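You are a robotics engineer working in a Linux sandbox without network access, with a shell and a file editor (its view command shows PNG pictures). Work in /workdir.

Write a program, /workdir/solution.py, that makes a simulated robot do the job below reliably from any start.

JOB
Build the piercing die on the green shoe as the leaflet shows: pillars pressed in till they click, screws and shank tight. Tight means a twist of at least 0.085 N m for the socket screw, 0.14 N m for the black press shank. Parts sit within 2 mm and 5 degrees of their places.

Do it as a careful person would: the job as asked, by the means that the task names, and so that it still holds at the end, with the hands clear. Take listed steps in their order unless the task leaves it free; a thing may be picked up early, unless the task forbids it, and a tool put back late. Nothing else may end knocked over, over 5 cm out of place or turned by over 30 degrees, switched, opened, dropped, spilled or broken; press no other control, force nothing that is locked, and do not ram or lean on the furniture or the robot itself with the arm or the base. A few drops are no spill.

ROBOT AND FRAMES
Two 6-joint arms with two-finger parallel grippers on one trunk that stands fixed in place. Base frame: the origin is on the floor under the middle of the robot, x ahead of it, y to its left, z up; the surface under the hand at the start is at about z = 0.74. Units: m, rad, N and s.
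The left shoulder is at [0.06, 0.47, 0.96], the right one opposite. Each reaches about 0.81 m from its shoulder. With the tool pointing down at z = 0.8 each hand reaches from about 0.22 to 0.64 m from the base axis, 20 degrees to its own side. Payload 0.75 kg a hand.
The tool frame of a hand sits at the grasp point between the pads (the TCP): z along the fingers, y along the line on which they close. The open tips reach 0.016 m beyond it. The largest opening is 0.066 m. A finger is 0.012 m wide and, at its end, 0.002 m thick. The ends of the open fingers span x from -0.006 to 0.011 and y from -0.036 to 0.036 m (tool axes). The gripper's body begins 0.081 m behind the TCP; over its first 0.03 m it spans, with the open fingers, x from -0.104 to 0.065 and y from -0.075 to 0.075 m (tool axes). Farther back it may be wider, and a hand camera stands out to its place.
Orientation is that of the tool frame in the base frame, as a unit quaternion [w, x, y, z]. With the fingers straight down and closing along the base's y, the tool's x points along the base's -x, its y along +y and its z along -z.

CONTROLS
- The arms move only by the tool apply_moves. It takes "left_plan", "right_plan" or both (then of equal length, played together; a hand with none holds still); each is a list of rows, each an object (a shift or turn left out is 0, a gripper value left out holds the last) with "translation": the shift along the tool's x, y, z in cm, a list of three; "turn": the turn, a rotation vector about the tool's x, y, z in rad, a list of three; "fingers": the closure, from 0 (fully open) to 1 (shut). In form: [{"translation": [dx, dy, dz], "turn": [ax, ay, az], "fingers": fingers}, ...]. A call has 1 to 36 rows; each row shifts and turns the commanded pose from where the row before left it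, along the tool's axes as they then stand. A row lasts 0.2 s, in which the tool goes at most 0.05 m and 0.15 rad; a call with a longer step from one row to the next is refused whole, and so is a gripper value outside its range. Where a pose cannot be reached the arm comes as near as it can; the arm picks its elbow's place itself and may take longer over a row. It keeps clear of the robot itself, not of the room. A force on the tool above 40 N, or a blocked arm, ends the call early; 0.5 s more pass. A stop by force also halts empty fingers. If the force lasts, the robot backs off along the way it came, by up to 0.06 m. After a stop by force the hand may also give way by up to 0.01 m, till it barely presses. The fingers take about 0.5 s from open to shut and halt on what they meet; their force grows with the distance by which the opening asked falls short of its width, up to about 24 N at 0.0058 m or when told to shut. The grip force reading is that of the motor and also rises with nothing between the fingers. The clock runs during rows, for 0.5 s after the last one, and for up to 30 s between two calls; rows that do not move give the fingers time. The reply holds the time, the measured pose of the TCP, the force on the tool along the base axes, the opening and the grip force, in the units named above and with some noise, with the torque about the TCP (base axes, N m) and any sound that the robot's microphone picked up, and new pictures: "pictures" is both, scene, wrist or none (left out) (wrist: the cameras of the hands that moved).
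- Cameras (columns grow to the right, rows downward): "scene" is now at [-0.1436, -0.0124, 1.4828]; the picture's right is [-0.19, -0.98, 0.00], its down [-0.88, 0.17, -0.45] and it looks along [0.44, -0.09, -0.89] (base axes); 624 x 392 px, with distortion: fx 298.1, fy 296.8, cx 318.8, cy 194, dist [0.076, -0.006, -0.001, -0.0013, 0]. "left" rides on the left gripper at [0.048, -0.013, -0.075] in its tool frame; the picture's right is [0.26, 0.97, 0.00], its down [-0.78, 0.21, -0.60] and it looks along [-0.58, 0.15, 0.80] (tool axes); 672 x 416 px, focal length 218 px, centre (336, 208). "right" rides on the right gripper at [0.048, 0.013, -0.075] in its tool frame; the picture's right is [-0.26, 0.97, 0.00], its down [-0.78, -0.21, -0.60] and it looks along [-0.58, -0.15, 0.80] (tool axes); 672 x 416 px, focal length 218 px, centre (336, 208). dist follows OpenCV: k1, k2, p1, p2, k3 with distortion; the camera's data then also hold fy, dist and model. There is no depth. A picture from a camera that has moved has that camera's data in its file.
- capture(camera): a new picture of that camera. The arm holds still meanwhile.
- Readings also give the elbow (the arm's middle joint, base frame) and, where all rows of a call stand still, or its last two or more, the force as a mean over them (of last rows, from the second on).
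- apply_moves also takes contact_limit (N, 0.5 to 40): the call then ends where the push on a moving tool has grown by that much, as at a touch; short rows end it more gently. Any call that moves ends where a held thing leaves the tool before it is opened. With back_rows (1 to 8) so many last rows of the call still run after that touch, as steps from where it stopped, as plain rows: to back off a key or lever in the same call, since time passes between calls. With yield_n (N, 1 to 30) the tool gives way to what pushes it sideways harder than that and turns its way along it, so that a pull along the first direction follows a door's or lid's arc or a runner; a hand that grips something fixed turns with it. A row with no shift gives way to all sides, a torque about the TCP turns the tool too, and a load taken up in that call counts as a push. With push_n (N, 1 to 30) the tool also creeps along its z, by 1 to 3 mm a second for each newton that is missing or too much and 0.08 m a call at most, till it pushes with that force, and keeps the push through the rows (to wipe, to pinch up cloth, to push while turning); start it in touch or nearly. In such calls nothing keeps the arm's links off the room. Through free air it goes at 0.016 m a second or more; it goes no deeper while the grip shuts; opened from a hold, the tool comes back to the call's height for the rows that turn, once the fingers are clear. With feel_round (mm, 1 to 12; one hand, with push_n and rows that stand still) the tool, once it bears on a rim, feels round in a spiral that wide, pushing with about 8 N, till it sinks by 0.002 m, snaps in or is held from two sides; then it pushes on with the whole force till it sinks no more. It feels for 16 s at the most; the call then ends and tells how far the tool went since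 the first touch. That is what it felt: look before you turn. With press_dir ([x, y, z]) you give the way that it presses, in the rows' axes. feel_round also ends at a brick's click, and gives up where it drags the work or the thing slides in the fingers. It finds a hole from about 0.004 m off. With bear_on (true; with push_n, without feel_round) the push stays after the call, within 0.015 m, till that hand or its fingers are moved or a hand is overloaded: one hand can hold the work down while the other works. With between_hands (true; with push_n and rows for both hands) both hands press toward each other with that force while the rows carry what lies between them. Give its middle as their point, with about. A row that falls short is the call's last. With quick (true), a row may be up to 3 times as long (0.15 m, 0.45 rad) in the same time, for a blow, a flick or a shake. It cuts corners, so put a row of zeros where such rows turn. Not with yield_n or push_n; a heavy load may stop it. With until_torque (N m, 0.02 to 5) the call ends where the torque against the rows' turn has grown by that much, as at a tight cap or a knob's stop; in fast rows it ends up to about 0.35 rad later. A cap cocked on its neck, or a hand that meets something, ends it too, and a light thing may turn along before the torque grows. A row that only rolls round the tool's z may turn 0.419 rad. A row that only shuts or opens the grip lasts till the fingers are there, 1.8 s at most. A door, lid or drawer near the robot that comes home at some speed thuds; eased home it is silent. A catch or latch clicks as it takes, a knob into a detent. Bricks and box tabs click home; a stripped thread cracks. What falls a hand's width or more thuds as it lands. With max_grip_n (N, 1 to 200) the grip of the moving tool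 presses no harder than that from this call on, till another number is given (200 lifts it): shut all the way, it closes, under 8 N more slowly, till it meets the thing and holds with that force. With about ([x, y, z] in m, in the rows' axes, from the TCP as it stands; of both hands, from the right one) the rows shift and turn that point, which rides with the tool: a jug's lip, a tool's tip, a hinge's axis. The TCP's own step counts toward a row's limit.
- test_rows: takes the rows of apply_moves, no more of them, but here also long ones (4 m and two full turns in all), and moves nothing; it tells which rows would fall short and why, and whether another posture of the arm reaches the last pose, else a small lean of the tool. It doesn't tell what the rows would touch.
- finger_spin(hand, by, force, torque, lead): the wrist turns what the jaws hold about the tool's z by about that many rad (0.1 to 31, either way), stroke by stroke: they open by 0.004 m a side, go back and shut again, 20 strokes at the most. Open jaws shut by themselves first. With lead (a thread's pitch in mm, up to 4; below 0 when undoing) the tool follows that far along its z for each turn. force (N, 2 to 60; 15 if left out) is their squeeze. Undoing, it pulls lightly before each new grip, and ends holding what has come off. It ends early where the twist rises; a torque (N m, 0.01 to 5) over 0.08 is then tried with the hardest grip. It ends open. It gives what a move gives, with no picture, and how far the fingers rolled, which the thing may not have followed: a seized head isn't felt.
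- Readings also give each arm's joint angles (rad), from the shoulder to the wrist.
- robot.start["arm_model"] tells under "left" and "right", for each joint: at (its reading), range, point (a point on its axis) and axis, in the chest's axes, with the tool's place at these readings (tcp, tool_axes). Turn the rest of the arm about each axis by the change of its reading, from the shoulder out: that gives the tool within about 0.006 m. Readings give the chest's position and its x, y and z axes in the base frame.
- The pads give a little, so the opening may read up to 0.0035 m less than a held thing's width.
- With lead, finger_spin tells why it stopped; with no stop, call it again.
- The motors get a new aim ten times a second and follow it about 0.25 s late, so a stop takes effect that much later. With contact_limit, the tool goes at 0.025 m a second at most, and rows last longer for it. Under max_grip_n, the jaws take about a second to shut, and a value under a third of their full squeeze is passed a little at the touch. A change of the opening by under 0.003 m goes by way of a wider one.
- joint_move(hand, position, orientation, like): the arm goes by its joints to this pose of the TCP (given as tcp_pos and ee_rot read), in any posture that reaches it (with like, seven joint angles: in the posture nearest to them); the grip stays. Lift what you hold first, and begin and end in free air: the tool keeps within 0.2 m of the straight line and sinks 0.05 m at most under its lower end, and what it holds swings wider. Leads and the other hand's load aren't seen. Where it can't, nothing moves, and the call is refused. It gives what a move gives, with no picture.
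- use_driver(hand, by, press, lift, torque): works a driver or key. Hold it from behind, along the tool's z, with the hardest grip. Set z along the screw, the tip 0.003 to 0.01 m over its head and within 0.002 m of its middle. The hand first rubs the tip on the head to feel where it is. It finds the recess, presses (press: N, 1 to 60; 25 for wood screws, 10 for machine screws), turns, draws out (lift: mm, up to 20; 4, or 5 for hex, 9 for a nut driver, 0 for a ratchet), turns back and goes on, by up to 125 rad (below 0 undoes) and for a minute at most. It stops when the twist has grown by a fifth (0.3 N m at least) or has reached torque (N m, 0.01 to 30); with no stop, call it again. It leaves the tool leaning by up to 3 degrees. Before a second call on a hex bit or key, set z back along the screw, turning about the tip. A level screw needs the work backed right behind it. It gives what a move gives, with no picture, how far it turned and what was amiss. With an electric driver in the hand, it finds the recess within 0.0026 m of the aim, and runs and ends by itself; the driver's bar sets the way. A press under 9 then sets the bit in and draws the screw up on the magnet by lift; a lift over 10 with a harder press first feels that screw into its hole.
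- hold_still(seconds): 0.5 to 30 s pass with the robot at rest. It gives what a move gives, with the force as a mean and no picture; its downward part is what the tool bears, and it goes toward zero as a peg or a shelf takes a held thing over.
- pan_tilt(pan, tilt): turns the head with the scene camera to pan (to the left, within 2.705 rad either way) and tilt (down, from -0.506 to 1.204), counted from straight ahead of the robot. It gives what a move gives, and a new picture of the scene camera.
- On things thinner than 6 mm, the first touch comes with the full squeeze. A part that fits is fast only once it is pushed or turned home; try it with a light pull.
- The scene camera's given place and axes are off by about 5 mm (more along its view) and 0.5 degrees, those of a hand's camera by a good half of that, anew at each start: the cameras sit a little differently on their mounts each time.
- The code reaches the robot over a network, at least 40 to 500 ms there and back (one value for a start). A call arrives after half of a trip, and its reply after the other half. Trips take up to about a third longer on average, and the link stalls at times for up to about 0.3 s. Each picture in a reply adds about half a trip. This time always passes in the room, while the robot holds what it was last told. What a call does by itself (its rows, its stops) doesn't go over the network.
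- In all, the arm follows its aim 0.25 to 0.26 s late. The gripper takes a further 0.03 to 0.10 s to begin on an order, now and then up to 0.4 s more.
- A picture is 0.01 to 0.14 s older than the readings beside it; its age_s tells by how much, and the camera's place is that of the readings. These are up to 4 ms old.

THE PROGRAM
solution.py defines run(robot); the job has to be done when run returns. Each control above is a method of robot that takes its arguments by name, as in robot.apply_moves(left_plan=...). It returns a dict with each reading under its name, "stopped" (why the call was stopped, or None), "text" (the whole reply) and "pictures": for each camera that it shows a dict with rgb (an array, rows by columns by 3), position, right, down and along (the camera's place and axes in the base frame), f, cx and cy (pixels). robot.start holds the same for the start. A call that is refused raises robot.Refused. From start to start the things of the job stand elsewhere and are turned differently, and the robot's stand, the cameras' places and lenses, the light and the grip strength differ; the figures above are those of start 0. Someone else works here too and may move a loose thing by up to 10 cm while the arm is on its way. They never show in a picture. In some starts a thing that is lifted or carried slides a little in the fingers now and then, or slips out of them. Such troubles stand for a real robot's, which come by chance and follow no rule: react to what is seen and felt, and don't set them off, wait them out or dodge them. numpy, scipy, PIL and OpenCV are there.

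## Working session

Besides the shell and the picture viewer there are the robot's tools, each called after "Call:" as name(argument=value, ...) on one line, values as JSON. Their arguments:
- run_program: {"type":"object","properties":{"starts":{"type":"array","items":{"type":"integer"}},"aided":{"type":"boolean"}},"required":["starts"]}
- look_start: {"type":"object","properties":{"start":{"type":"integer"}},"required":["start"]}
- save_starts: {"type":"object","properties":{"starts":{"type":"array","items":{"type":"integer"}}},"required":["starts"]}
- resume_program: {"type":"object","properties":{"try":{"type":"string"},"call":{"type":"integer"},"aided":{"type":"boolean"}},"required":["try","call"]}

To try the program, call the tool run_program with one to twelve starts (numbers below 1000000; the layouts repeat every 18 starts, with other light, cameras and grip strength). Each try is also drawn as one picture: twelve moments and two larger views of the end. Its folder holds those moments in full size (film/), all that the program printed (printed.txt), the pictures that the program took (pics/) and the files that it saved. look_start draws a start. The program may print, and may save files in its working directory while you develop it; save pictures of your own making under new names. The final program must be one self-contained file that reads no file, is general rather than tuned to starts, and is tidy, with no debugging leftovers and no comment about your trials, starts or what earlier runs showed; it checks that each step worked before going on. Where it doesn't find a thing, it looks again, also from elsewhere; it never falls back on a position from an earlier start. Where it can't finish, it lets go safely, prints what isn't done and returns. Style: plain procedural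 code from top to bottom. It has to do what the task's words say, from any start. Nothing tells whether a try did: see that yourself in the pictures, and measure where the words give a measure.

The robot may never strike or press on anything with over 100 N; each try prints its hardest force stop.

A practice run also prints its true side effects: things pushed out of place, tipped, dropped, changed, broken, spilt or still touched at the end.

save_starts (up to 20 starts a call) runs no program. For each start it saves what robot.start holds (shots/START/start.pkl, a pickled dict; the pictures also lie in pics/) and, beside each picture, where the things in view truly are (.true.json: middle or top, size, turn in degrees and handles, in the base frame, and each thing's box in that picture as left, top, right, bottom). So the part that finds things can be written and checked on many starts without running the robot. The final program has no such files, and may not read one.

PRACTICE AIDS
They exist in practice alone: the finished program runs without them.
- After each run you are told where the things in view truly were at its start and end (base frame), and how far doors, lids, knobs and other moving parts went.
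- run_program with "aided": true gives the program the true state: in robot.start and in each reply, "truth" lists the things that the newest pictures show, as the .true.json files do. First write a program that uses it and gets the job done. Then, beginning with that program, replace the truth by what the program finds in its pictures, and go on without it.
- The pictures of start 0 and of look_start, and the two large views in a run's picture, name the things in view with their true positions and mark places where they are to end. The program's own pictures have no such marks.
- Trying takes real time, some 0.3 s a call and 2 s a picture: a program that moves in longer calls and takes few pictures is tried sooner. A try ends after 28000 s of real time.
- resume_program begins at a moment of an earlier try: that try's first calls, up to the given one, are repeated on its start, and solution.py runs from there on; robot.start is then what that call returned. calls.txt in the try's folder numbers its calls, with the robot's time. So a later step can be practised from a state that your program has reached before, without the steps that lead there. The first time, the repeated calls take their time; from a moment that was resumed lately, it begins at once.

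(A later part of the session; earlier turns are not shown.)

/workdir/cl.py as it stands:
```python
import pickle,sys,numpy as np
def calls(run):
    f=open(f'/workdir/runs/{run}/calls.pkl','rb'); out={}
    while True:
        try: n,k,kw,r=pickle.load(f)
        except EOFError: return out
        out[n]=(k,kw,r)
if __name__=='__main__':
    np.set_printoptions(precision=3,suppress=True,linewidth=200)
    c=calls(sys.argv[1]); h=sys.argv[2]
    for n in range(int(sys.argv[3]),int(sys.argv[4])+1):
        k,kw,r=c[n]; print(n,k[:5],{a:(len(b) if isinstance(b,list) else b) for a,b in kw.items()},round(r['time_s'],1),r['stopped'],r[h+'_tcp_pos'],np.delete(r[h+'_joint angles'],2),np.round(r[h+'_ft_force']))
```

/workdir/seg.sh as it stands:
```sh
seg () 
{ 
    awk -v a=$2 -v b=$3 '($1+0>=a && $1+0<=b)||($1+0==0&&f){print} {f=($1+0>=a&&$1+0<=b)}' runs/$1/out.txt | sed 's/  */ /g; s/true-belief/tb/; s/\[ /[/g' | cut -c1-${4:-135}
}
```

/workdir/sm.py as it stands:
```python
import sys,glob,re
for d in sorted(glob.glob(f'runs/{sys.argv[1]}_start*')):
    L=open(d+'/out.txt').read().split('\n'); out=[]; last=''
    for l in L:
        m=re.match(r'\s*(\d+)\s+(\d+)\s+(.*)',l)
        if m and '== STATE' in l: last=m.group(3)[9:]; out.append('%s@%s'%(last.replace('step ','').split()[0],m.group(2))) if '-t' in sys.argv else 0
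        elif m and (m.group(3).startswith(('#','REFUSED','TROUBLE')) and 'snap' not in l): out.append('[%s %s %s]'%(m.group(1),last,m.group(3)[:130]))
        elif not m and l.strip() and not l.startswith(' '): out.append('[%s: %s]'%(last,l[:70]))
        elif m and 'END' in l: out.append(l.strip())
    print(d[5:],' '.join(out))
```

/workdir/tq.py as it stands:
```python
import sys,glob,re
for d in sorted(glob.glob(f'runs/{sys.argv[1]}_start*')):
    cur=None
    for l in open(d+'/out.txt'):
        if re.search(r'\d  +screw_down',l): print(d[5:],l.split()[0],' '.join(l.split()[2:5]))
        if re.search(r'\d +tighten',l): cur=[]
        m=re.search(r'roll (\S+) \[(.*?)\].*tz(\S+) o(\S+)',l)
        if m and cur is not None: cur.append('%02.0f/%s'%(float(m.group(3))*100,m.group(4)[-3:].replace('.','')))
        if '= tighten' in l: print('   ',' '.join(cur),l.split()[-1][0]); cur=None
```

Call:
run_program(starts=[0,12,2,55,70,78,75,77,79,81,82,85], aided=true)

```text
start 0: the program ran to its end; ended at 1843 s after 715 calls; force stops 0; side effects: none; picture: runs/034_start0/film.png
truly, at the start (base frame, m): bright die plate middle [0.31, 0.206, 0.765], turned -78.0 degrees; black stripper plate middle [0.408, 0.226, 0.765], turned -78.0 degrees; red die spring middle [0.262, 0.067, 0.763], turned 1.0 degrees; red die spring middle [0.317, -0.069, 0.763], turned 70.0 degrees; piercing punch middle [0.526, 0.295, 0.777], turned -108.0 degrees; piercing punch middle [0.515, 0.26, 0.777], turned -108.0 degrees; piercing punch middle [0.504, 0.226, 0.777], turned -108.0 degrees; piercing punch middle [0.493, 0.192, 0.777], turned -108.0 degrees; grey punch plate middle [0.261, -0.299, 0.765], turned -79.0 degrees; blue pressure plate middle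 [0.349, -0.282, 0.765], turned -79.0 degrees; guide pillar middle [0.557, 0.39, 0.819], turned -108.0 degrees; socket screw middle [0.489, -0.151, 0.757], turned 145.0 degrees; guide pillar middle [0.54, 0.337, 0.819], turned -108.0 degrees; socket screw middle [0.517, 0.127, 0.757], turned 128.0 degrees; black press shank middle [0.553, -0.076, 0.765], turned 129.0 degrees; green die shoe middle [0.449, 0.0, 0.762], turned -90.0 degrees
truly, at the end (base frame, m): bright die plate middle [0.427, 0.005, 0.767], turned -93.0 degrees; black stripper plate middle [0.426, 0.005, 0.778], turned -93.0 degrees; red die spring middle [0.431, 0.088, 0.789], turned 3.0 degrees; red die spring middle [0.422, -0.077, 0.789], turned 73.0 degrees; piercing punch middle [0.429, 0.054, 0.805], turned -160.0 degrees; piercing punch middle [0.427, 0.022, 0.805], turned -140.0 degrees; piercing punch middle [0.426, -0.011, 0.805], turned -138.0 degrees; grey punch plate middle [0.426, 0.005, 0.817], turned -93.0 degrees; blue pressure plate middle [0.426, 0.005, 0.837], turned -93.0 degrees; guide pillar middle [0.431, 0.088, 0.8], turned -153.0 degrees; socket screw middle [0.403, -0.051, 0.772], turned 147.0 degrees; guide pillar middle [0.422, -0.078, 0.8], turned 175.0 degrees; socket screw middle [0.45, 0.061, 0.772], turned 76.0 degrees; black press shank middle [0.426, 0.005, 0.858], turned 140.0 degrees; orange hex key middle [0.446, -0.389, 0.809], turned -100.0 degrees; plate rest middle [0.305, -0.291, 0.75], turned -79.0 degrees

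start 12: the program ran to its end; ended at 1721 s after 685 calls; force stops 0; side effects: none; picture: runs/034_start12/film.png
truly, at the start (base frame, m): bright die plate middle [0.262, 0.246, 0.765], turned -70.0 degrees; black stripper plate middle [0.356, 0.28, 0.765], turned -70.0 degrees; red die spring middle [0.438, 0.308, 0.763], turned 1.0 degrees; red die spring middle [0.322, 0.008, 0.763], turned -60.0 degrees; piercing punch middle [0.542, 0.264, 0.777], turned -99.0 degrees; piercing punch middle [0.536, 0.229, 0.777], turned -99.0 degrees; piercing punch middle [0.53, 0.193, 0.777], turned -99.0 degrees; piercing punch middle [0.525, 0.158, 0.777], turned -99.0 degrees; grey punch plate middle [0.273, -0.251, 0.765], turned -88.0 degrees; blue pressure plate middle [0.363, -0.249, 0.765], turned -88.0 degrees; guide pillar middle [0.557, 0.363, 0.819], turned -99.0 degrees; socket screw middle [0.482, -0.238, 0.757], turned 26.0 degrees; guide pillar middle [0.549, 0.309, 0.819], turned -99.0 degrees; socket screw middle [0.463, -0.162, 0.757], turned 167.0 degrees; black press shank middle [0.595, -0.158, 0.753], turned -77.0 degrees; green die shoe middle [0.449, 0.0, 0.762], turned -90.0 degrees
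truly, at the end (base frame, m): bright die plate middle [0.427, 0.005, 0.767], turned -92.0 degrees; black stripper plate middle [0.427, 0.005, 0.778], turned -92.0 degrees; red die spring middle [0.43, 0.088, 0.789], turned -34.0 degrees; red die spring middle [0.424, -0.077, 0.789], turned 41.0 degrees; piercing punch middle [0.428, 0.021, 0.805], turned -133.0 degrees; piercing punch middle [0.429, 0.054, 0.805], turned -148.0 degrees; piercing punch middle [0.426, -0.011, 0.805], turned -128.0 degrees; piercing punch middle [0.425, -0.044, 0.805], turned -126.0 degrees; grey punch plate middle [0.427, 0.005, 0.817], turned 88.0 degrees; blue pressure plate middle [0.427, 0.005, 0.837], turned -92.0 degrees; guide pillar middle [0.424, -0.078, 0.8], turned -121.0 degrees; socket screw middle [0.404, -0.051, 0.772], turned 70.0 degrees; guide pillar middle [0.43, 0.088, 0.8], turned -132.0 degrees; socket screw middle [0.45, 0.061, 0.772], turned 114.0 degrees; black press shank middle [0.427, 0.005, 0.858], turned 57.0 degrees; plate rest middle [0.309, 0.263, 0.75], turned -70.0 degrees

start 2: the program ran to its end; ended at 1571 s after 690 calls; force stops 5, the hardest at 40 N; side effects: none; picture: runs/034_start2/film.png
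truly, at the start (base frame, m): bright die plate middle [0.316, 0.238, 0.765], turned -78.0 degrees; black stripper plate middle [0.414, 0.258, 0.765], turned -78.0 degrees; red die spring middle [0.34, 0.131, 0.763], turned 145.0 degrees; red die spring middle [0.378, 0.023, 0.763], turned 149.0 degrees; piercing punch middle [0.554, 0.324, 0.777], turned -103.0 degrees; piercing punch middle [0.546, 0.289, 0.777], turned -103.0 degrees; piercing punch middle [0.537, 0.254, 0.777], turned -103.0 degrees; piercing punch middle [0.529, 0.219, 0.777], turned -103.0 degrees; grey punch plate middle [0.374, -0.187, 0.765], turned -103.0 degrees; blue pressure plate middle [0.462, -0.207, 0.765], turned -103.0 degrees; guide pillar middle [0.576, 0.422, 0.819], turned -103.0 degrees; socket screw middle [0.28, -0.13, 0.757], turned 117.0 degrees; guide pillar middle [0.564, 0.368, 0.819], turned -103.0 degrees; socket screw middle [0.421, 0.075, 0.757], turned -31.0 degrees; black press shank middle [0.609, -0.308, 0.765], turned 8.0 degrees; plate rest middle [0.365, 0.248, 0.75], turned -78.0 degrees
truly, at the end (base frame, m): bright die plate middle [0.481, 0.039, 0.767], turned -93.0 degrees; black stripper plate middle [0.482, 0.038, 0.778], turned -93.0 degrees; red die spring middle [0.486, 0.121, 0.789], turned 145.0 degrees; red die spring middle [0.477, -0.044, 0.789], turned -84.0 degrees; piercing punch middle [0.482, 0.055, 0.805], turned -139.0 degrees; piercing punch middle [0.481, 0.022, 0.805], turned -141.0 degrees; piercing punch middle [0.484, 0.087, 0.805], turned -153.0 degrees; piercing punch middle [0.479, -0.01, 0.805], turned -139.0 degrees; grey punch plate middle [0.481, 0.038, 0.817], turned -93.0 degrees; blue pressure plate middle [0.481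, 0.038, 0.837], turned -93.0 degrees; guide pillar middle [0.486, 0.121, 0.8], turned -153.0 degrees; socket screw middle [0.458, -0.018, 0.772], turned 110.0 degrees; guide pillar middle [0.477, -0.045, 0.8], turned 173.0 degrees; black press shank middle [0.481, 0.038, 0.858], turned 37.0 degrees; plate rest middle [0.365, 0.248, 0.75], turned -78.0 degrees; orange hex key middle [0.564, -0.29, 0.809], turned -90.0 degrees

start 55: the program ran to its end; ended at 1693 s after 574 calls; force stops 0; side effects: pd shoe was pushed out of place; picture: runs/034_start55/film.png
truly, at the start (base frame, m): bright die plate middle [0.311, 0.238, 0.765], turned -71.0 degrees; black stripper plate middle [0.406, 0.271, 0.765], turned -71.0 degrees; red die spring middle [0.612, 0.039, 0.763], turned 58.0 degrees; red die spring middle [0.318, 0.11, 0.763], turned 152.0 degrees; piercing punch middle [0.569, 0.271, 0.777], turned -75.0 degrees; piercing punch middle [0.578, 0.236, 0.777], turned -75.0 degrees; piercing punch middle [0.587, 0.201, 0.777], turned -75.0 degrees; grey punch plate middle [0.316, -0.304, 0.765], turned -78.0 degrees; blue pressure plate middle [0.404, -0.285, 0.765], turned -78.0 degrees; guide pillar middle [0.543, 0.367, 0.819], turned -75.0 degrees; socket screw middle [0.328, -0.07, 0.757], turned -177.0 degrees; guide pillar middle [0.557, 0.314, 0.819], turned -75.0 degrees; socket screw middle [0.47, 0.152, 0.757], turned 99.0 degrees; black press shank middle [0.298, -0.16, 0.765], turned -83.0 degrees; plate rest middle [0.358, 0.254, 0.75], turned -71.0 degrees; green die shoe middle [0.499, 0.0, 0.762], turned -90.0 degrees
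truly, at the end (base frame, m): bright die plate middle [0.353, 0.001, 0.767], turned -94.0 degrees; black stripper plate middle [0.353, 0.001, 0.778], turned -94.0 degrees; red die spring middle [0.348, -0.082, 0.789], turned 85.0 degrees; red die spring middle [0.359, 0.084, 0.789], turned 153.0 degrees; piercing punch middle [0.576, 0.221, 0.786], turned 9.0 degrees; grey punch plate middle [0.353, 0.001, 0.817], turned 86.0 degrees; blue pressure plate middle [0.404, -0.285, 0.765], turned -78.0 degrees; guide pillar middle [0.348, -0.082, 0.8], turned -97.0 degrees; guide pillar middle [0.359, 0.084, 0.8], turned -109.0 degrees; black press shank middle [0.298, -0.16, 0.765], turned -83.0 degrees; plate rest middle [0.36, -0.295, 0.75], turned -78.0 degrees; plate rest middle [0.358, 0.254, 0.75], turned -71.0 degrees; orange hex key middle [0.603, -0.315, 0.809], turned -76.0 degrees

start 70: the program ran to its end; ended at 1869 s after 773 calls; force stops 0; side effects: none; picture: runs/034_start70/film.png
truly, at the start (base frame, m): bright die plate middle [0.383, 0.251, 0.765], turned -112.0 degrees; black stripper plate middle [0.476, 0.213, 0.765], turned -112.0 degrees; red die spring middle [0.652, -0.018, 0.763], turned -121.0 degrees; red die spring middle [0.429, 0.013, 0.763], turned 99.0 degrees; piercing punch middle [0.6, 0.312, 0.777], turned -102.0 degrees; piercing punch middle [0.593, 0.277, 0.777], turned -102.0 degrees; piercing punch middle [0.585, 0.242, 0.777], turned -102.0 degrees; piercing punch middle [0.577, 0.207, 0.777], turned -102.0 degrees; grey punch plate middle [0.429, -0.264, 0.765], turned -99.0 degrees; blue pressure plate middle [0.517, -0.279, 0.765], turned -99.0 degrees; guide pillar middle [0.622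, 0.41, 0.819], turned -102.0 degrees; socket screw middle [0.344, -0.133, 0.757], turned -105.0 degrees; guide pillar middle [0.61, 0.356, 0.819], turned -102.0 degrees; socket screw middle [0.381, -0.011, 0.757], turned -138.0 degrees; black press shank middle [0.323, -0.191, 0.765], turned -126.0 degrees; plate rest middle [0.43, 0.232, 0.75], turned -112.0 degrees
truly, at the end (base frame, m): bright die plate middle [0.528, -0.002, 0.767], turned -89.0 degrees; black stripper plate middle [0.528, -0.002, 0.778], turned -89.0 degrees; red die spring middle [0.528, -0.085, 0.789], turned -8.0 degrees; red die spring middle [0.527, 0.081, 0.789], turned 172.0 degrees; piercing punch middle [0.527, 0.014, 0.805], turned -141.0 degrees; piercing punch middle [0.527, 0.047, 0.805], turned -159.0 degrees; piercing punch middle [0.528, -0.018, 0.805], turned -137.0 degrees; piercing punch middle [0.528, -0.051, 0.805], turned -141.0 degrees; grey punch plate middle [0.527, -0.002, 0.817], turned -89.0 degrees; blue pressure plate middle [0.528, -0.002, 0.837], turned -89.0 degrees; guide pillar middle [0.527, 0.081, 0.8], turned -150.0 degrees; socket screw middle [0.507, -0.059, 0.772], turned -114.0 degrees; guide pillar middle [0.529, -0.085, 0.8], turned 172.0 degrees; black press shank middle [0.528, -0.002, 0.858], turned -75.0 degrees; plate rest middle [0.473, -0.271, 0.75], turned -99.0 degrees; plate rest middle [0.43, 0.232, 0.75], turned -112.0 degrees

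start 78: the program ran to its end; ended at 1670 s after 654 calls; force stops 0; side effects: none; picture: runs/034_start78/film.png
truly, at the start (base frame, m): bright die plate middle [0.26, 0.158, 0.765], turned -68.0 degrees; black stripper plate middle [0.353, 0.195, 0.765], turned -68.0 degrees; red die spring middle [0.445, 0.101, 0.763], turned -57.0 degrees; red die spring middle [0.331, 0.052, 0.763], turned -162.0 degrees; piercing punch middle [0.513, 0.266, 0.777], turned -75.0 degrees; piercing punch middle [0.522, 0.231, 0.777], turned -75.0 degrees; piercing punch middle [0.531, 0.196, 0.777], turned -75.0 degrees; piercing punch middle [0.54, 0.161, 0.777], turned -75.0 degrees; grey punch plate middle [0.322, -0.304, 0.765], turned -82.0 degrees; blue pressure plate middle [0.412, -0.291, 0.765], turned -82.0 degrees; guide pillar middle [0.488, 0.362, 0.819], turned -75.0 degrees; guide pillar middle [0.501, 0.309, 0.819], turned -75.0 degrees; socket screw middle [0.479, -0.202, 0.757], turned -79.0 degrees; black press shank middle [0.221, -0.28, 0.765], turned 11.0 degrees; green die shoe middle [0.449, -0.05, 0.762], turned -90.0 degrees; plate rest middle [0.307, 0.176, 0.75], turned -68.0 degrees
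truly, at the end (base frame, m): bright die plate middle [0.429, -0.04, 0.767], turned 88.0 degrees; black stripper plate middle [0.429, -0.04, 0.778], turned 88.0 degrees; red die spring middle [0.432, 0.043, 0.789], turned -69.0 degrees; red die spring middle [0.426, -0.122, 0.789], turned -158.0 degrees; piercing punch middle [0.43, 0.009, 0.805], turned -130.0 degrees; piercing punch middle [0.429, -0.023, 0.805], turned -113.0 degrees; piercing punch middle [0.428, -0.056, 0.805], turned -136.0 degrees; grey punch plate middle [0.429, -0.04, 0.817], turned -92.0 degrees; blue pressure plate middle [0.429, -0.04, 0.837], turned -92.0 degrees; guide pillar middle [0.432, 0.043, 0.8], turned -112.0 degrees; socket screw middle [0.452, 0.016, 0.772], turned 35.0 degrees; guide pillar middle [0.427, -0.123, 0.8], turned 172.0 degrees; socket screw middle [0.406, -0.096, 0.772], turned -77.0 degrees; black press shank middle [0.429, -0.04, 0.858], turned -21.0 degrees; orange hex key middle [0.506, -0.409, 0.809], turned -88.0 degrees; plate rest middle [0.367, -0.298, 0.75], turned -82.0 degrees

start 75: the program ran to its end; ended at 563 s after 164 calls; force stops 0; side effects: pd shoe was pushed out of place; picture: runs/034_start75/film.png
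truly, at the start (base frame, m): bright die plate middle [0.276, 0.278, 0.765], turned -80.0 degrees; black stripper plate middle [0.374, 0.296, 0.765], turned -80.0 degrees; red die spring middle [0.34, 0.143, 0.763], turned 127.0 degrees; red die spring middle [0.253, 0.06, 0.763], turned -180.0 degrees; piercing punch middle [0.543, 0.322, 0.777], turned -100.0 degrees; piercing punch middle [0.537, 0.286, 0.777], turned -100.0 degrees; piercing punch middle [0.531, 0.251, 0.777], turned -100.0 degrees; piercing punch middle [0.524, 0.215, 0.777], turned -100.0 degrees; grey punch plate middle [0.29, -0.242, 0.765], turned -95.0 degrees; blue pressure plate middle [0.38, -0.25, 0.765], turned -95.0 degrees; guide pillar middle [0.561, 0.42, 0.819], turned -100.0 degrees; socket screw middle [0.525, -0.016, 0.757], turned -34.0 degrees; guide pillar middle [0.551, 0.366, 0.819], turned -100.0 degrees; socket screw middle [0.53, 0.17, 0.757], turned -132.0 degrees; black press shank middle [0.463, -0.24, 0.765], turned 149.0 degrees; green die shoe middle [0.449, 0.05, 0.762], turned -90.0 degrees
truly, at the end (base frame, m): bright die plate middle [0.311, 0.212, 0.766], turned -83.0 degrees; black stripper plate middle [0.374, 0.296, 0.765], turned -80.0 degrees; red die spring middle [0.338, 0.5, 0.763], turned -179.0 degrees; red die spring middle [0.427, 0.47, 0.763], turned -116.0 degrees; piercing punch middle [0.543, 0.322, 0.777], turned -100.0 degrees; grey punch plate middle [0.29, -0.242, 0.765], turned -95.0 degrees; blue pressure plate middle [0.38, -0.25, 0.765], turned -95.0 degrees; guide pillar middle [0.561, 0.42, 0.819], turned -100.0 degrees; socket screw middle [0.525, -0.016, 0.757], turned -34.0 degrees; guide pillar middle [0.551, 0.366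, 0.819], turned -100.0 degrees; socket screw middle [0.53, 0.17, 0.757], turned -132.0 degrees; black press shank middle [0.463, -0.24, 0.765], turned 149.0 degrees; plate rest middle [0.325, 0.287, 0.75], turned -80.0 degrees; orange hex key middle [0.526, -0.307, 0.809], turned -93.0 degrees; plate rest middle [0.335, -0.246, 0.75], turned -95.0 degrees; drilled block middle [0.543, 0.322, 0.76], turned -100.0 degrees

start 77: the program ran to its end; ended at 1948 s after 558 calls; force stops 0; side effects: none; picture: runs/034_start77/film.png
truly, at the start (base frame, m): bright die plate middle [0.368, 0.226, 0.765], turned -117.0 degrees; black stripper plate middle [0.457, 0.181, 0.765], turned -117.0 degrees; red die spring middle [0.317, -0.245, 0.763], turned 165.0 degrees; red die spring middle [0.402, -0.109, 0.763], turned -48.0 degrees; piercing punch middle [0.605, 0.261, 0.777], turned -62.0 degrees; piercing punch middle [0.622, 0.229, 0.777], turned -62.0 degrees; piercing punch middle [0.639, 0.197, 0.777], turned -62.0 degrees; piercing punch middle [0.656, 0.165, 0.777], turned -62.0 degrees; grey punch plate middle [0.404, -0.266, 0.765], turned -103.0 degrees; blue pressure plate middle [0.491, -0.287, 0.765], turned -103.0 degrees; guide pillar middle [0.559, 0.349, 0.819], turned -62.0 degrees; socket screw middle [0.557, -0.392, 0.757], turned 22.0 degrees; guide pillar middle [0.584, 0.301, 0.819], turned -62.0 degrees; socket screw middle [0.684, -0.156, 0.757], turned 168.0 degrees; black press shank middle [0.701, -0.324, 0.765], turned -41.0 degrees; plate rest middle [0.413, 0.204, 0.75], turned -117.0 degrees
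truly, at the end (base frame, m): bright die plate middle [0.532, -0.027, 0.767], turned -92.0 degrees; black stripper plate middle [0.532, -0.027, 0.778], turned -92.0 degrees; red die spring middle [0.317, -0.245, 0.763], turned 165.0 degrees; red die spring middle [0.441, -0.473, 0.763], turned -99.0 degrees; piercing punch middle [0.605, 0.261, 0.777], turned -62.0 degrees; piercing punch middle [0.622, 0.229, 0.777], turned -62.0 degrees; piercing punch middle [0.639, 0.197, 0.777], turned -62.0 degrees; piercing punch middle [0.656, 0.165, 0.777], turned -62.0 degrees; grey punch plate middle [0.404, -0.266, 0.765], turned -103.0 degrees; blue pressure plate middle [0.491, -0.287, 0.765], turned -103.0 degrees; guide pillar middle [0.559, 0.349, 0.819], turned -62.0 degrees; guide pillar middle [0.584, 0.301, 0.819], turned -62.0 degrees; socket screw middle [0.367, -0.408, 0.744], turned 64.0 degrees; black press shank middle [0.701, -0.324, 0.765], turned -41.0 degrees; plate rest middle [0.447, -0.276, 0.75], turned -103.0 degrees; orange hex key middle [0.614, -0.39, 0.809], turned -90.0 degrees

start 79: the program ran to its end; ended at 2336 s after 776 calls; force stops 0; side effects: pd shoe was pushed out of place; pd pillar0 was dropped, not set down; pd spring0 was dropped, not set down; pd spring1 was dropped, not set down; pd carrier was dropped, not set down; picture: runs/034_start79/film.png
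truly, at the start (base frame, m): bright die plate middle [0.286, 0.296, 0.765], turned -94.0 degrees; black stripper plate middle [0.385, 0.289, 0.765], turned -94.0 degrees; red die spring middle [0.215, 0.253, 0.763], turned 137.0 degrees; red die spring middle [0.282, 0.091, 0.763], turned -173.0 degrees; piercing punch middle [0.5, 0.286, 0.777], turned -97.0 degrees; piercing punch middle [0.496, 0.25, 0.777], turned -97.0 degrees; piercing punch middle [0.492, 0.214, 0.777], turned -97.0 degrees; piercing punch middle [0.488, 0.178, 0.777], turned -97.0 degrees; grey punch plate middle [0.246, -0.229, 0.765], turned -75.0 degrees; blue pressure plate middle [0.333, -0.205, 0.765], turned -75.0 degrees; guide pillar middle [0.512, 0.385, 0.819], turned -97.0 degrees; guide pillar middle [0.506, 0.33, 0.819], turned -97.0 degrees; socket screw middle [0.455, -0.078, 0.757], turned -104.0 degrees; black press shank middle [0.483, -0.025, 0.765], turned 31.0 degrees; drilled block middle [0.5, 0.286, 0.76], turned -97.0 degrees; green die shoe middle [0.399, 0.05, 0.762], turned -90.0 degrees
truly, at the end (base frame, m): bright die plate middle [0.345, 0.035, 0.767], turned -92.0 degrees; black stripper plate middle [0.345, 0.035, 0.778], turned -91.0 degrees; red die spring middle [0.343, -0.048, 0.789], turned 26.0 degrees; red die spring middle [0.348, 0.118, 0.789], turned 137.0 degrees; piercing punch middle [0.5, 0.286, 0.777], turned -97.0 degrees; piercing punch middle [0.488, 0.178, 0.777], turned -97.0 degrees; grey punch plate middle [0.269, -0.199, 0.765], turned -76.0 degrees; blue pressure plate middle [0.333, -0.205, 0.765], turned -75.0 degrees; guide pillar middle [0.343, -0.048, 0.8], turned 21.0 degrees; guide pillar middle [0.348, 0.118, 0.8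], turned -128.0 degrees; black press shank middle [0.483, -0.025, 0.765], turned 31.0 degrees; orange hex key middle [0.439, -0.343, 0.809], turned -93.0 degrees; plate rest middle [0.335, 0.292, 0.75], turned -94.0 degrees; plate rest middle [0.29, -0.217, 0.75], turned -75.0 degrees; drilled block middle [0.443, -0.265, 0.771], turned -93.0 degrees; drilled block middle [0.5, 0.286, 0.76], turned -97.0 degrees

start 81: the program ran to its end; ended at 2529 s after 706 calls; force stops 0; side effects: none; picture: runs/034_start81/film.png
truly, at the start (base frame, m): bright die plate middle [0.338, 0.198, 0.765], turned -67.0 degrees; black stripper plate middle [0.43, 0.238, 0.765], turned -67.0 degrees; red die spring middle [0.351, -0.049, 0.763], turned -158.0 degrees; red die spring middle [0.609, -0.055, 0.763], turned 70.0 degrees; piercing punch middle [0.579, 0.248, 0.777], turned -107.0 degrees; piercing punch middle [0.568, 0.213, 0.777], turned -107.0 degrees; piercing punch middle [0.558, 0.179, 0.777], turned -107.0 degrees; piercing punch middle [0.547, 0.145, 0.777], turned -107.0 degrees; grey punch plate middle [0.329, -0.282, 0.765], turned -87.0 degrees; blue pressure plate middle [0.419, -0.278, 0.765], turned -87.0 degrees; guide pillar middle [0.609, 0.343, 0.819], turned -107.0 degrees; socket screw middle [0.41, -0.025, 0.757], turned -109.0 degrees; guide pillar middle [0.592, 0.291, 0.819], turned -107.0 degrees; socket screw middle [0.352, -0.16, 0.757], turned -103.0 degrees; black press shank middle [0.521, -0.188, 0.765], turned 173.0 degrees; plate rest middle [0.384, 0.218, 0.75], turned -67.0 degrees
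truly, at the end (base frame, m): bright die plate middle [0.477, 0.002, 0.767], turned -90.0 degrees; black stripper plate middle [0.477, 0.002, 0.778], turned -90.0 degrees; red die spring middle [0.546, -0.238, 0.753], turned -171.0 degrees; red die spring middle [0.609, -0.055, 0.763], turned 70.0 degrees; piercing punch middle [0.547, 0.145, 0.777], turned -107.0 degrees; grey punch plate middle [0.329, -0.282, 0.765], turned -87.0 degrees; blue pressure plate middle [0.419, -0.278, 0.765], turned -87.0 degrees; guide pillar middle [0.477, -0.081, 0.8], turned 15.0 degrees; socket screw middle [0.456, -0.055, 0.772], turned -31.0 degrees; guide pillar middle [0.478, 0.085, 0.8], turned -134.0 degrees; black press shank middle [0.521, -0.188, 0.765], turned 173.0 degrees; plate rest middle [0.374, -0.28, 0.75], turned -87.0 degrees; plate rest middle [0.384, 0.218, 0.75], turned -67.0 degrees; orange hex key middle [0.588, -0.342, 0.809], turned -90.0 degrees

start 82: the program ran to its end; ended at 2074 s after 644 calls; force stops 0; side effects: none; picture: runs/034_start82/film.png
truly, at the start (base frame, m): bright die plate middle [0.415, 0.258, 0.765], turned -103.0 degrees; black stripper plate middle [0.512, 0.236, 0.765], turned -103.0 degrees; red die spring middle [0.396, -0.044, 0.763], turned -73.0 degrees; red die spring middle [0.411, -0.096, 0.763], turned -118.0 degrees; piercing punch middle [0.609, 0.285, 0.777], turned -95.0 degrees; piercing punch middle [0.606, 0.249, 0.777], turned -95.0 degrees; piercing punch middle [0.603, 0.213, 0.777], turned -95.0 degrees; piercing punch middle [0.6, 0.177, 0.777], turned -95.0 degrees; grey punch plate middle [0.436, -0.242, 0.765], turned -96.0 degrees; blue pressure plate middle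 [0.526, -0.252, 0.765], turned -96.0 degrees; guide pillar middle [0.618, 0.384, 0.819], turned -95.0 degrees; guide pillar middle [0.613, 0.329, 0.819], turned -95.0 degrees; socket screw middle [0.436, 0.042, 0.757], turned 143.0 degrees; black press shank middle [0.348, -0.316, 0.765], turned 151.0 degrees; steel wire length middle [0.456, 0.905, 0.766], turned -90.0 degrees; wire rest middle [0.456, 0.905, 0.753], turned -90.0 degrees
truly, at the end (base frame, m): bright die plate middle [0.53, -0.001, 0.767], turned -91.0 degrees; black stripper plate middle [0.529, -0.001, 0.778], turned -91.0 degrees; red die spring middle [0.603, -0.093, 0.753], turned 28.0 degrees; red die spring middle [0.351, -0.418, 0.763], turned -155.0 degrees; piercing punch middle [0.609, 0.285, 0.777], turned -95.0 degrees; piercing punch middle [0.606, 0.249, 0.777], turned -95.0 degrees; piercing punch middle [0.603, 0.213, 0.777], turned -95.0 degrees; piercing punch middle [0.599, 0.177, 0.777], turned -95.0 degrees; grey punch plate middle [0.436, -0.242, 0.765], turned -96.0 degrees; blue pressure plate middle [0.526, -0.252, 0.765], turned -96.0 degrees; guide pillar middle [0.528, -0.083, 0.8], turned -124.0 degrees; socket screw middle [0.508, -0.057, 0.772], turned 60.0 degrees; guide pillar middle [0.53, 0.083, 0.8], turned -132.0 degrees; black press shank middle [0.348, -0.316, 0.765], turned 151.0 degrees; plate rest middle [0.463, 0.247, 0.75], turned -103.0 degrees; plate rest middle [0.481, -0.247, 0.75], turned -96.0 degrees

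start 85: the program ran to its end; ended at 537 s after 161 calls; force stops 0; side effects: pd shoe was pushed out of place; picture: runs/034_start85/film.png
truly, at the start (base frame, m): bright die plate middle [0.282, 0.258, 0.765], turned -74.0 degrees; black stripper plate middle [0.378, 0.286, 0.765], turned -74.0 degrees; red die spring middle [0.331, 0.059, 0.763], turned 58.0 degrees; red die spring middle [0.567, 0.109, 0.763], turned -107.0 degrees; piercing punch middle [0.507, 0.276, 0.777], turned -89.0 degrees; piercing punch middle [0.507, 0.24, 0.777], turned -89.0 degrees; piercing punch middle [0.508, 0.204, 0.777], turned -89.0 degrees; piercing punch middle [0.508, 0.168, 0.777], turned -89.0 degrees; grey punch plate middle [0.294, -0.219, 0.765], turned -98.0 degrees; blue pressure plate middle [0.383, -0.231, 0.765], turned -98.0 degrees; guide pillar middle [0.505, 0.376, 0.819], turned -89.0 degrees; socket screw middle [0.585, -0.14, 0.757], turned 116.0 degrees; guide pillar middle [0.506, 0.321, 0.819], turned -89.0 degrees; socket screw middle [0.663, -0.224, 0.757], turned 156.0 degrees; black press shank middle [0.554, 0.033, 0.765], turned 66.0 degrees; drilled block middle [0.507, 0.276, 0.76], turned -89.0 degrees
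truly, at the end (base frame, m): bright die plate middle [0.355, -0.001, 0.767], turned -91.0 degrees; black stripper plate middle [0.416, 0.063, 0.759], turned -90.0 degrees; red die spring middle [0.403, 0.449, 0.763], turned 119.0 degrees; red die spring middle [0.567, 0.109, 0.763], turned -107.0 degrees; piercing punch middle [0.507, 0.276, 0.777], turned -89.0 degrees; piercing punch middle [0.507, 0.24, 0.777], turned -89.0 degrees; piercing punch middle [0.508, 0.204, 0.777], turned -89.0 degrees; piercing punch middle [0.508, 0.168, 0.777], turned -89.0 degrees; grey punch plate middle [0.294, -0.219, 0.765], turned -98.0 degrees; blue pressure plate middle [0.383, -0.231, 0.765], turned -98.0 degrees; guide pillar middle [0.505, 0.376, 0.819], turned -89.0 degrees; socket screw middle [0.585, -0.14, 0.757], turned 116.0 degrees; guide pillar middle [0.506, 0.321, 0.819], turned -89.0 degrees; socket screw middle [0.663, -0.224, 0.757], turned 156.0 degrees; black press shank middle [0.554, 0.033, 0.765], turned 66.0 degrees; orange hex key middle [0.514, -0.34, 0.809], turned -90.0 degrees
```

```bash
cd /workdir; cp core.py v/core_034.py
python sm.py 034 | sed 's/apply_moves stopped in//g; s/; the commanded pose is now the measured one//g; s/(the readings are from after the//g; s/step //g; s/the force on the tool passed its limit at//g; s/the held thing left the tool/left/g' | cut -c1-520
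```

```text
034_start0 [mapped: spring 1 is no longer where it was] [end: The die is built.] 715 1843  END cpu 214
034_start12 [6 spring: spring 1 is no longer where it was] [end: The die is built.] 685 1721  END cpu 220
034_start2 [331 4 pillar # apply_moves None ['heard: pop']] [672 end #  row 15 (right hand):  40 N (the readings are from after th []] [673 end #  row 10 (right hand):  40 N (the readings are from after th []] [674 end #  row 9 (right hand):  40 N  []] [675 end #  row 11 (right hand):  40 N (the readings are from after th []] [676 end #  row 8 (right hand):  40 N  []] [end: The die is built.] 690 1571  END cpu 221
034_start55 [10 punch: punch 2 has turned too far in the fingers] [10 punch: punch 2 is not seen where it was put] [10 punch: no hand can get at punch 2] [10 punch: not seen: punch 2] [10 punch: not seen: punch 2] [10 punch: Traceback (most recent call last):] [10 punch: SystemExit: lost for good] 574 1693  END cpu 196
034_start70 [end: The die is built.] 773 1868  END cpu 226
034_start75 [0 die plate: die plate slipped out of the fingers] [0 die plate: not seen: die plate] [0 die plate: not seen: die plate] [0 die plate: Traceback (most recent call last):] [0 die plate: SystemExit: lost for good] 164  563  END cpu 69
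034_start77 [1 stripper: stripper slipped out of the fingers] [177 2 screw # apply_moves None ['heard: thud']] [2 screw: screw 2 slipped out of the fingers] [3 screw: screw 1 slipped out of the fingers] [3 screw: screw 1 did not come between the fingers] [3 screw: no hand can get at screw 1] [3 screw: no hand can get at screw 1] [3 screw: no hand can get at screw 1] [3 screw: no hand can get at screw 1] [3 screw: no hand can get at screw 1] [3 screw: no hand can get at screw 1] [3 screw: Stopped: screw 1 could not 
034_start78 [mapped: spring 1 is no longer where it was] [end: The die is built.] 654 1670  END cpu 221
034_start79 [2 screw: screw 2 slipped out of the fingers] [3 screw: screw 1 slipped out of the fingers] [374 4 pillar # apply_moves None ['heard: thud']] [4 pillar: pillar 1 slipped out of the fingers] [444 4 pillar # apply_moves None ['heard: pop']] [5 pillar: pillar 2 slipped out of the fingers] [542 6 spring # apply_moves None ['heard: thud']] [6 spring: spring 1 slipped out of the fingers] [6 spring: not seen: spring 1] [642 7 spring # apply_moves None ['heard: thud']] [7 spring: spring 2 slipped out of the fin
034_start81 [294 4 pillar # apply_moves None ['heard: thud']] [4 pillar: pillar 1 slipped out of the fingers] [4 pillar: not seen: pillar 1] [392 5 pillar # apply_moves None ['heard: thud']] [5 pillar: pillar 2 slipped out of the fingers] [457 6 spring # apply_moves None ['heard: thud']] [6 spring: spring 1 slipped out of the fingers] [6 spring: no hand can get at spring 1] [6 spring: no hand can get at spring 1] [6 spring: no hand can get at spring 1] [6 spring: no hand can get at spring 1] [6 spring: no hand can 
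034_start82 [392 6 spring # apply_moves None ['heard: thud']] [6 spring: spring 1 slipped out of the fingers] [6 spring: no hand can get at spring 1] [6 spring: no hand can get at spring 1] [6 spring: no hand can get at spring 1] [6 spring: no hand can get at spring 1] [6 spring: no hand can get at spring 1] [6 spring: no hand can get at spring 1] [6 spring: no hand can get at spring 1] [6 spring: no hand can get at spring 1] [6 spring: Stopped: spring 1 could not be put in its place. Not done: spring, spr] 644 207
034_start85 [102 1 stripper #  row 23 (left hand): left []] [1 stripper: stripper slipped out of the fingers] [1 stripper: not seen: stripper] [1 stripper: not seen: stripper] [1 stripper: Traceback (most recent call last):] [1 stripper: SystemExit: lost for good] 161  537  END cpu 60
```

```bash
cd /workdir; python tq.py 034 | awk '/screw_down/{printf "\n%s %s:",substr($1,10),$4} !/screw_down/{n=NF; s=""; for(i=(n>9?n-8:1);i<=n;i++) s=s" "$i; printf " (%d)%s",n-1,s}' | cut -c1-170
```

```text
0 screw: (17) 07/87 09/87 07/86 05/86 05/86 07/86 10/91 18/92 T
0 screw: (25) 12/85 05/85 14/89 07/90 06/89 05/87 16/87 22/90 T
0 shank: (2) 00/36 30/41 T
12 screw: (12) 05/77 09/77 07/77 09/77 10/77 12/77 15/77 23/83 T
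12 screw: (22) 11/86 12/87 08/93 10/86 04/84 04/85 07/88 16/88 T
12 shank: (3) 05/40 26/43 28/42 T
2 screw: (16) 00/84 10/84 00/84 00/84 00/83 06/83 11/85 21/90 T
2 screw: (12) 08/79 11/79 06/79 06/79 14/79 15/79 16/80 19/89 T
2 shank: (3) 03/40 29/43 30/38 T
55 screw: (13) 09/82 09/82 03/82 12/82 11/82 09/82 16/84 13/87 T
55 screw: (12) 08/82 -2/82 05/82 06/82 15/82 11/82 18/83 20/87 T
70 screw: (18) 07/84 20/85 24/86 18/86 14/86 10/85 17/84 19/89 T
70 screw: (26) 08/87 13/84 04/84 14/85 14/88 14/87 16/86 20/87 T
70 shank: (3) 02/39 35/42 30/40 T
77 screw: (14) 10/85 07/85 05/84 08/83 02/81 12/77 22/76 27/77 T
78 screw: (21) 12/86 08/84 03/85 07/86 13/87 15/88 14/87 16/88 T
78 screw: (18) 10/84 22/85 15/86 -4/85 04/81 07/80 14/80 26/84 T
78 shank: (3) -2/41 28/41 27/42 T
79 screw: (16) 07/79 02/79 02/79 09/79 11/79 18/80 13/81 10/85 T
79 screw: (12) 06/83 11/83 06/83 13/83 13/83 14/84 12/86 17/90 T
81 screw: (11) 07/82 11/82 11/82 10/82 13/82 12/82 17/82 22/86 T
81 screw: (13) 05/79 10/79 06/79 04/79 03/79 18/79 25/77 30/78 T
82 screw: (17) 02/85 12/85 10/85 12/86 05/85 16/85 10/88 12/89 T
82 screw: (17) 09/84 09/84 11/84 04/83 06/83 10/84 17/86 06/89 T
```

```bash
cd /workdir; . seg.sh; seg 034_start2 325 345 120 | cut -d' ' -f2,4- | head -24; s=$(grep "STATE step 10" runs/034_start55/out.txt | awk '{print $1}'); seg 034_start55 $s $((s+40)) 140 | cut -d' ' -f2,4- | head -36
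```

```text
325 = stir 3.0 5.5 [86.8 2.7 9.8] tilt 1.1 F[-2. 4. 7.] tz-0.01 o15.2
326 = move [86.7 2.3 9.7] tilt 1.3 F[9. -16. -2.] tz0.01 o15.2
327 = stir 4.0 7.0 [87.3 3.1 7.2] tilt 1.9 F[-6. 11. 5.] tz-0.07 o15.2
328 = move [86.9 2.4 7.3] tilt 1.0 F[10. -15. -7.] tz0.01 o15.2
329 # apply_moves None ['heard: snap']
330 = stir 5.0 8.5 [87.1 2.5 -0.2] tilt 1.5 F[9. -14. 7.] tz0.03 o15.0
330 = feed -5.7
330 draw_out left [352.2 -44.8 745.5]
331 # apply_moves None ['heard: pop']
331 = move [90. 3.7 27.3] tilt 1.3 F[0. 0. -9.] tz0.00 o15.0
332 = move [88.3 3.2 40.5] tilt 1.2 F[8. -11. -7.] tz0.00 o15.0
335 held pillar 2 0.51 0.62 0.75 [-3. 5. 5.4 -0.1 -0.8 0. ] tb [-2. -0.3 -0. ] z[0.786, 0.897] tilt 0 yaw 173.0
335 fit die s0.85 n263 [-0.1 -0. 0.1] tb [-2.4 -0.1 11. ] z
335 feed left [352.9 -46. 745.5] 16.5
338 = trim [88.2 2.6 27. ] tilt 1.2 F[1. 0. 0.] tz-0.05 o15.0
339 = dip 8.0 [88.5 3.1 22.9] tilt 1.2 F[2. -2. 4.] tz-0.03 o15.0
340 = stir 2.0 2.5 [88.5 3.9 22.8] tilt 1.0 F[6. -8. 6.] tz0.04 o15.0
341 = dip 4.0 [89.4 4.2 22.6] tilt 1.0 F[-8. 15. 4.] tz-0.02 o15.0
342 = stir 3.0 2.5 [87.6 2.6 21.4] tilt 0.4 F[-1. 3. 6.] tz0.00 o15.0
343 = dip 4.0 [87.1 2.3 21.4] tilt 0.2 F[-7. 12. 6.] tz0.02 o15.0
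343 = feed 15.9
343 draw_out left [352.2 -44.9 745.5]
344 = move [87.6 1.8 39.7] tilt 0.3 F[0. -1. -9.] tz0.01 o15.0
460 fit die s0.79 n400 [0.1 -0.2 0. ] tb [3.4 -0.1 11. ] z
460 fit punch 3 s0.77 n40 [0. 0.1 -1.5 0. -0.2 -0. ] tb [4.1 0.1 0. ] z[0.778, 0.832] tilt 0 yaw -118.0
460 = off_seat -0.0
460 == STATE step 10 punch
460 bring punch 2 [16.5 0. 38. ] 1.5 None
460 pick_up punch 2 left c0.1 lean 10
463 fit punch 2 s0.72 n44 [0.4 -0.1 0. -0. -0. -0. ] tb [2.8 0.6 -0. ] z[0.75, 0.804] tilt 0 yaw -75.0
463 = settle 2.3
467 = settle 1.7
468 draw_out left [575.2 235.4 750. ]
469 = move [-250.4 208.4 33.3] tilt 0.4 F[-1. 1. -8.] tz-0.01 o11.6
470 = move [-249.6 207.8 57.1] tilt 0.1 F[-0. 1. -8.] tz0.04 o11.5
471 held punch 2 0.59 0.61 0.62 0.71 0.40 0.64 0.30 0.59 0.24 [29.5 -8.6 6.7 0. -32. -0. ] tb [-13.3 4.7 -2. ] z[0.798, 0.852] tilt 2 
471 set_down left [16.5 0. 39.5] True
2 turned too far in the fingers
471 set_down left [574.8 235.5 750. ] False
474 held punch 2 0.64 0.69 0.70 [0.1 0.2 -0. -0. -0.2 0. ] tb [2.1 -15.9 6.2] z[0.807, 0.862] tilt 32 yaw 26.0
474 feed left [574.8 235.5 750. ] 29.5
475 = trim [-250.6 207.8 43. ] tilt 0.2 F[4. -2. 4.] tz-0.18 o11.5
476 = dip 6.5 [-251.1 204.2 33.4] tilt 0.8 F[-11. 4. 1.] tz0.11 o11.5
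477 = move [-250.3 205.7 29.8] tilt 0.4 F[7. 1. 9.] tz-0.22 o11.5
478 = move [-251.7 206.1 26.5] tilt 0.3 F[6. 0. 9.] tz-0.17 o11.5
479 = move [-251.5 207.7 23.5] tilt 0.3 F[-9. 3. 7.] tz-0.20 o11.5
480 = stir 1.5 4.0 [-251.4 206.8 21. ] tilt 0.9 F[-19. 6. 4.] tz0.19 o11.5
481 = move [-250.8 206. 15.6] tilt 0.6 F[6. -1. 7.] tz-0.19 o11.5
482 = move [-251.8 205.9 11.2] tilt 0.3 F[5. 0. 7.] tz-0.12 o11.5
483 = move [-252. 205.8 10.7] tilt 0.4 F[-12. 3. 4.] tz0.07 o11.5
483 = feed 0.7
487 fit punch 2 s0.32 n36 [-1. 3.7 0. -0.3 0.8 0. ] tb [1.2 -14.5 9. ] z[0.775, 0.797] tilt 85 yaw 9.0
2 not seen where it was put
487 look_for punch 2 0
487 survey 0
```

```bash
cd /workdir; cat > t34.py <<'E'
import sys,glob,re,numpy as np
from cl import calls
for d in sorted(glob.glob(f'runs/{sys.argv[1]}_start*')):
    t=open(d+'/out.txt').read(); m=re.findall(r'(\d+) +\d+ +slide_die .* 10.0',t)
    if not m or 'built' not in t: continue
    c=calls(d[5:]); n=int(m[0])+1; out=[]
    while 'left_plan' in c[n][1] and 'right_plan' in c[n][1]:
        r=c[n][2]; out.append(' '.join('%d,%d,%d'%tuple(r[h+'_ft_force']) for h in ('left','right'))+(' STOP x%.0f'%(r['right_tcp_pos'][0]*1e3) if r['stopped'] else '')); n+=1
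    print(d[14:],np.round(np.delete(c[int(m[0])][2]['right_joint angles'],2),1).tolist(),' | '.join(out))
E
python t34.py 034
```

```text
0 [1.0, 0.5, 2.0, 0.7, 0.2, -1.0] -19,14,7 -21,-15,10 | -19,11,4 -24,-14,12 | -21,13,6 -26,-17,13
12 [1.0, 0.5, 2.0, 0.7, 0.3, -1.1] -20,17,9 -19,-13,9 | -20,12,5 -21,-11,11 | -19,12,4 -19,-10,10
2 [1.0, 0.6, 1.9, 0.5, 0.3, -0.9] -21,13,11 -23,-18,12 | 1,0,1 0,0,4 STOP x355 | 5,-3,-1 6,6,0 STOP x367 | 2,-1,4 2,3,4 STOP x368 | 4,-3,-1 7,6,-1 STOP x380 | 5,-2,2 2,2,4 STOP x380 | -24,13,14 -27,-22,11 | -24,13,12 -26,-20,11
70 [0.9, 0.5, 2.0, 0.8, 0.3, -1.1] -20,14,10 -23,-18,11 | -22,14,11 -23,-14,10 | -26,16,13 -27,-18,12 | -23,13,10 -27,-16,12 | -28,15,11 -29,-16,12
78 [0.8, 0.5, 2.2, 1.6, 0.4, -2.3] -21,18,8 -24,-13,17 | -20,17,6 -20,-7,12 | -19,14,7 -23,-9,14
```

```bash
cd /workdir && ls && wc -l src/*.py && cat build.py && cat solution.py
```

```text
__pycache__
an1.py
an2.py
an3.py
an4.py
an5.py
an6.py
band.py
build.py
cal.pkl
cl.py
core.py
crop.py
dev.py
e1.py
e2.py
ed.py
fd.py
harness.py
kin0.py
lay.py
mont.py
pics
plan18.py
runs
seg.sh
shots
show.py
sm.py
solution.py
src
start0
stub.py
t1.py
t10.py
t11.py
t12.py
t13.py
t14.py
t15.py
t16.py
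t17.py
t18.py
t19.py
t2.py
t20.py
t21.py
t22.py
t23.py
t24.py
t25.py
t26.py
t27.py
t28.py
t29.py
t3.py
t30.py
t31.py
t32.py
t33.py
t34.py
t4.py
t5.py
t6.py
t7.py
t8.py
t9.py
tq.py
v
vis0.py
vis1.py
vw.py
xl.py
xlib.py
   84 src/a_head.py
  186 src/b_arm.py
  102 src/c_parts.py
  257 src/d_see.py
  307 src/e_map.py
  178 src/f_plan.py
  174 src/g_hands.py
  219 src/h_carry.py
  294 src/i_job.py
 1801 total
import glob,sys
parts=sorted(glob.glob('/workdir/src/[a-y]_*.py'))
s=''.join(open(p).read() for p in parts)
open('/workdir/core.py','w').write(s)
print(len(s.splitlines()),'lines')
import sys; sys.path.insert(0,'/workdir')
import harness
def run(robot): harness.go(robot,drops={3:0,5:1,7:2,9:4,10:6,13:9})
```

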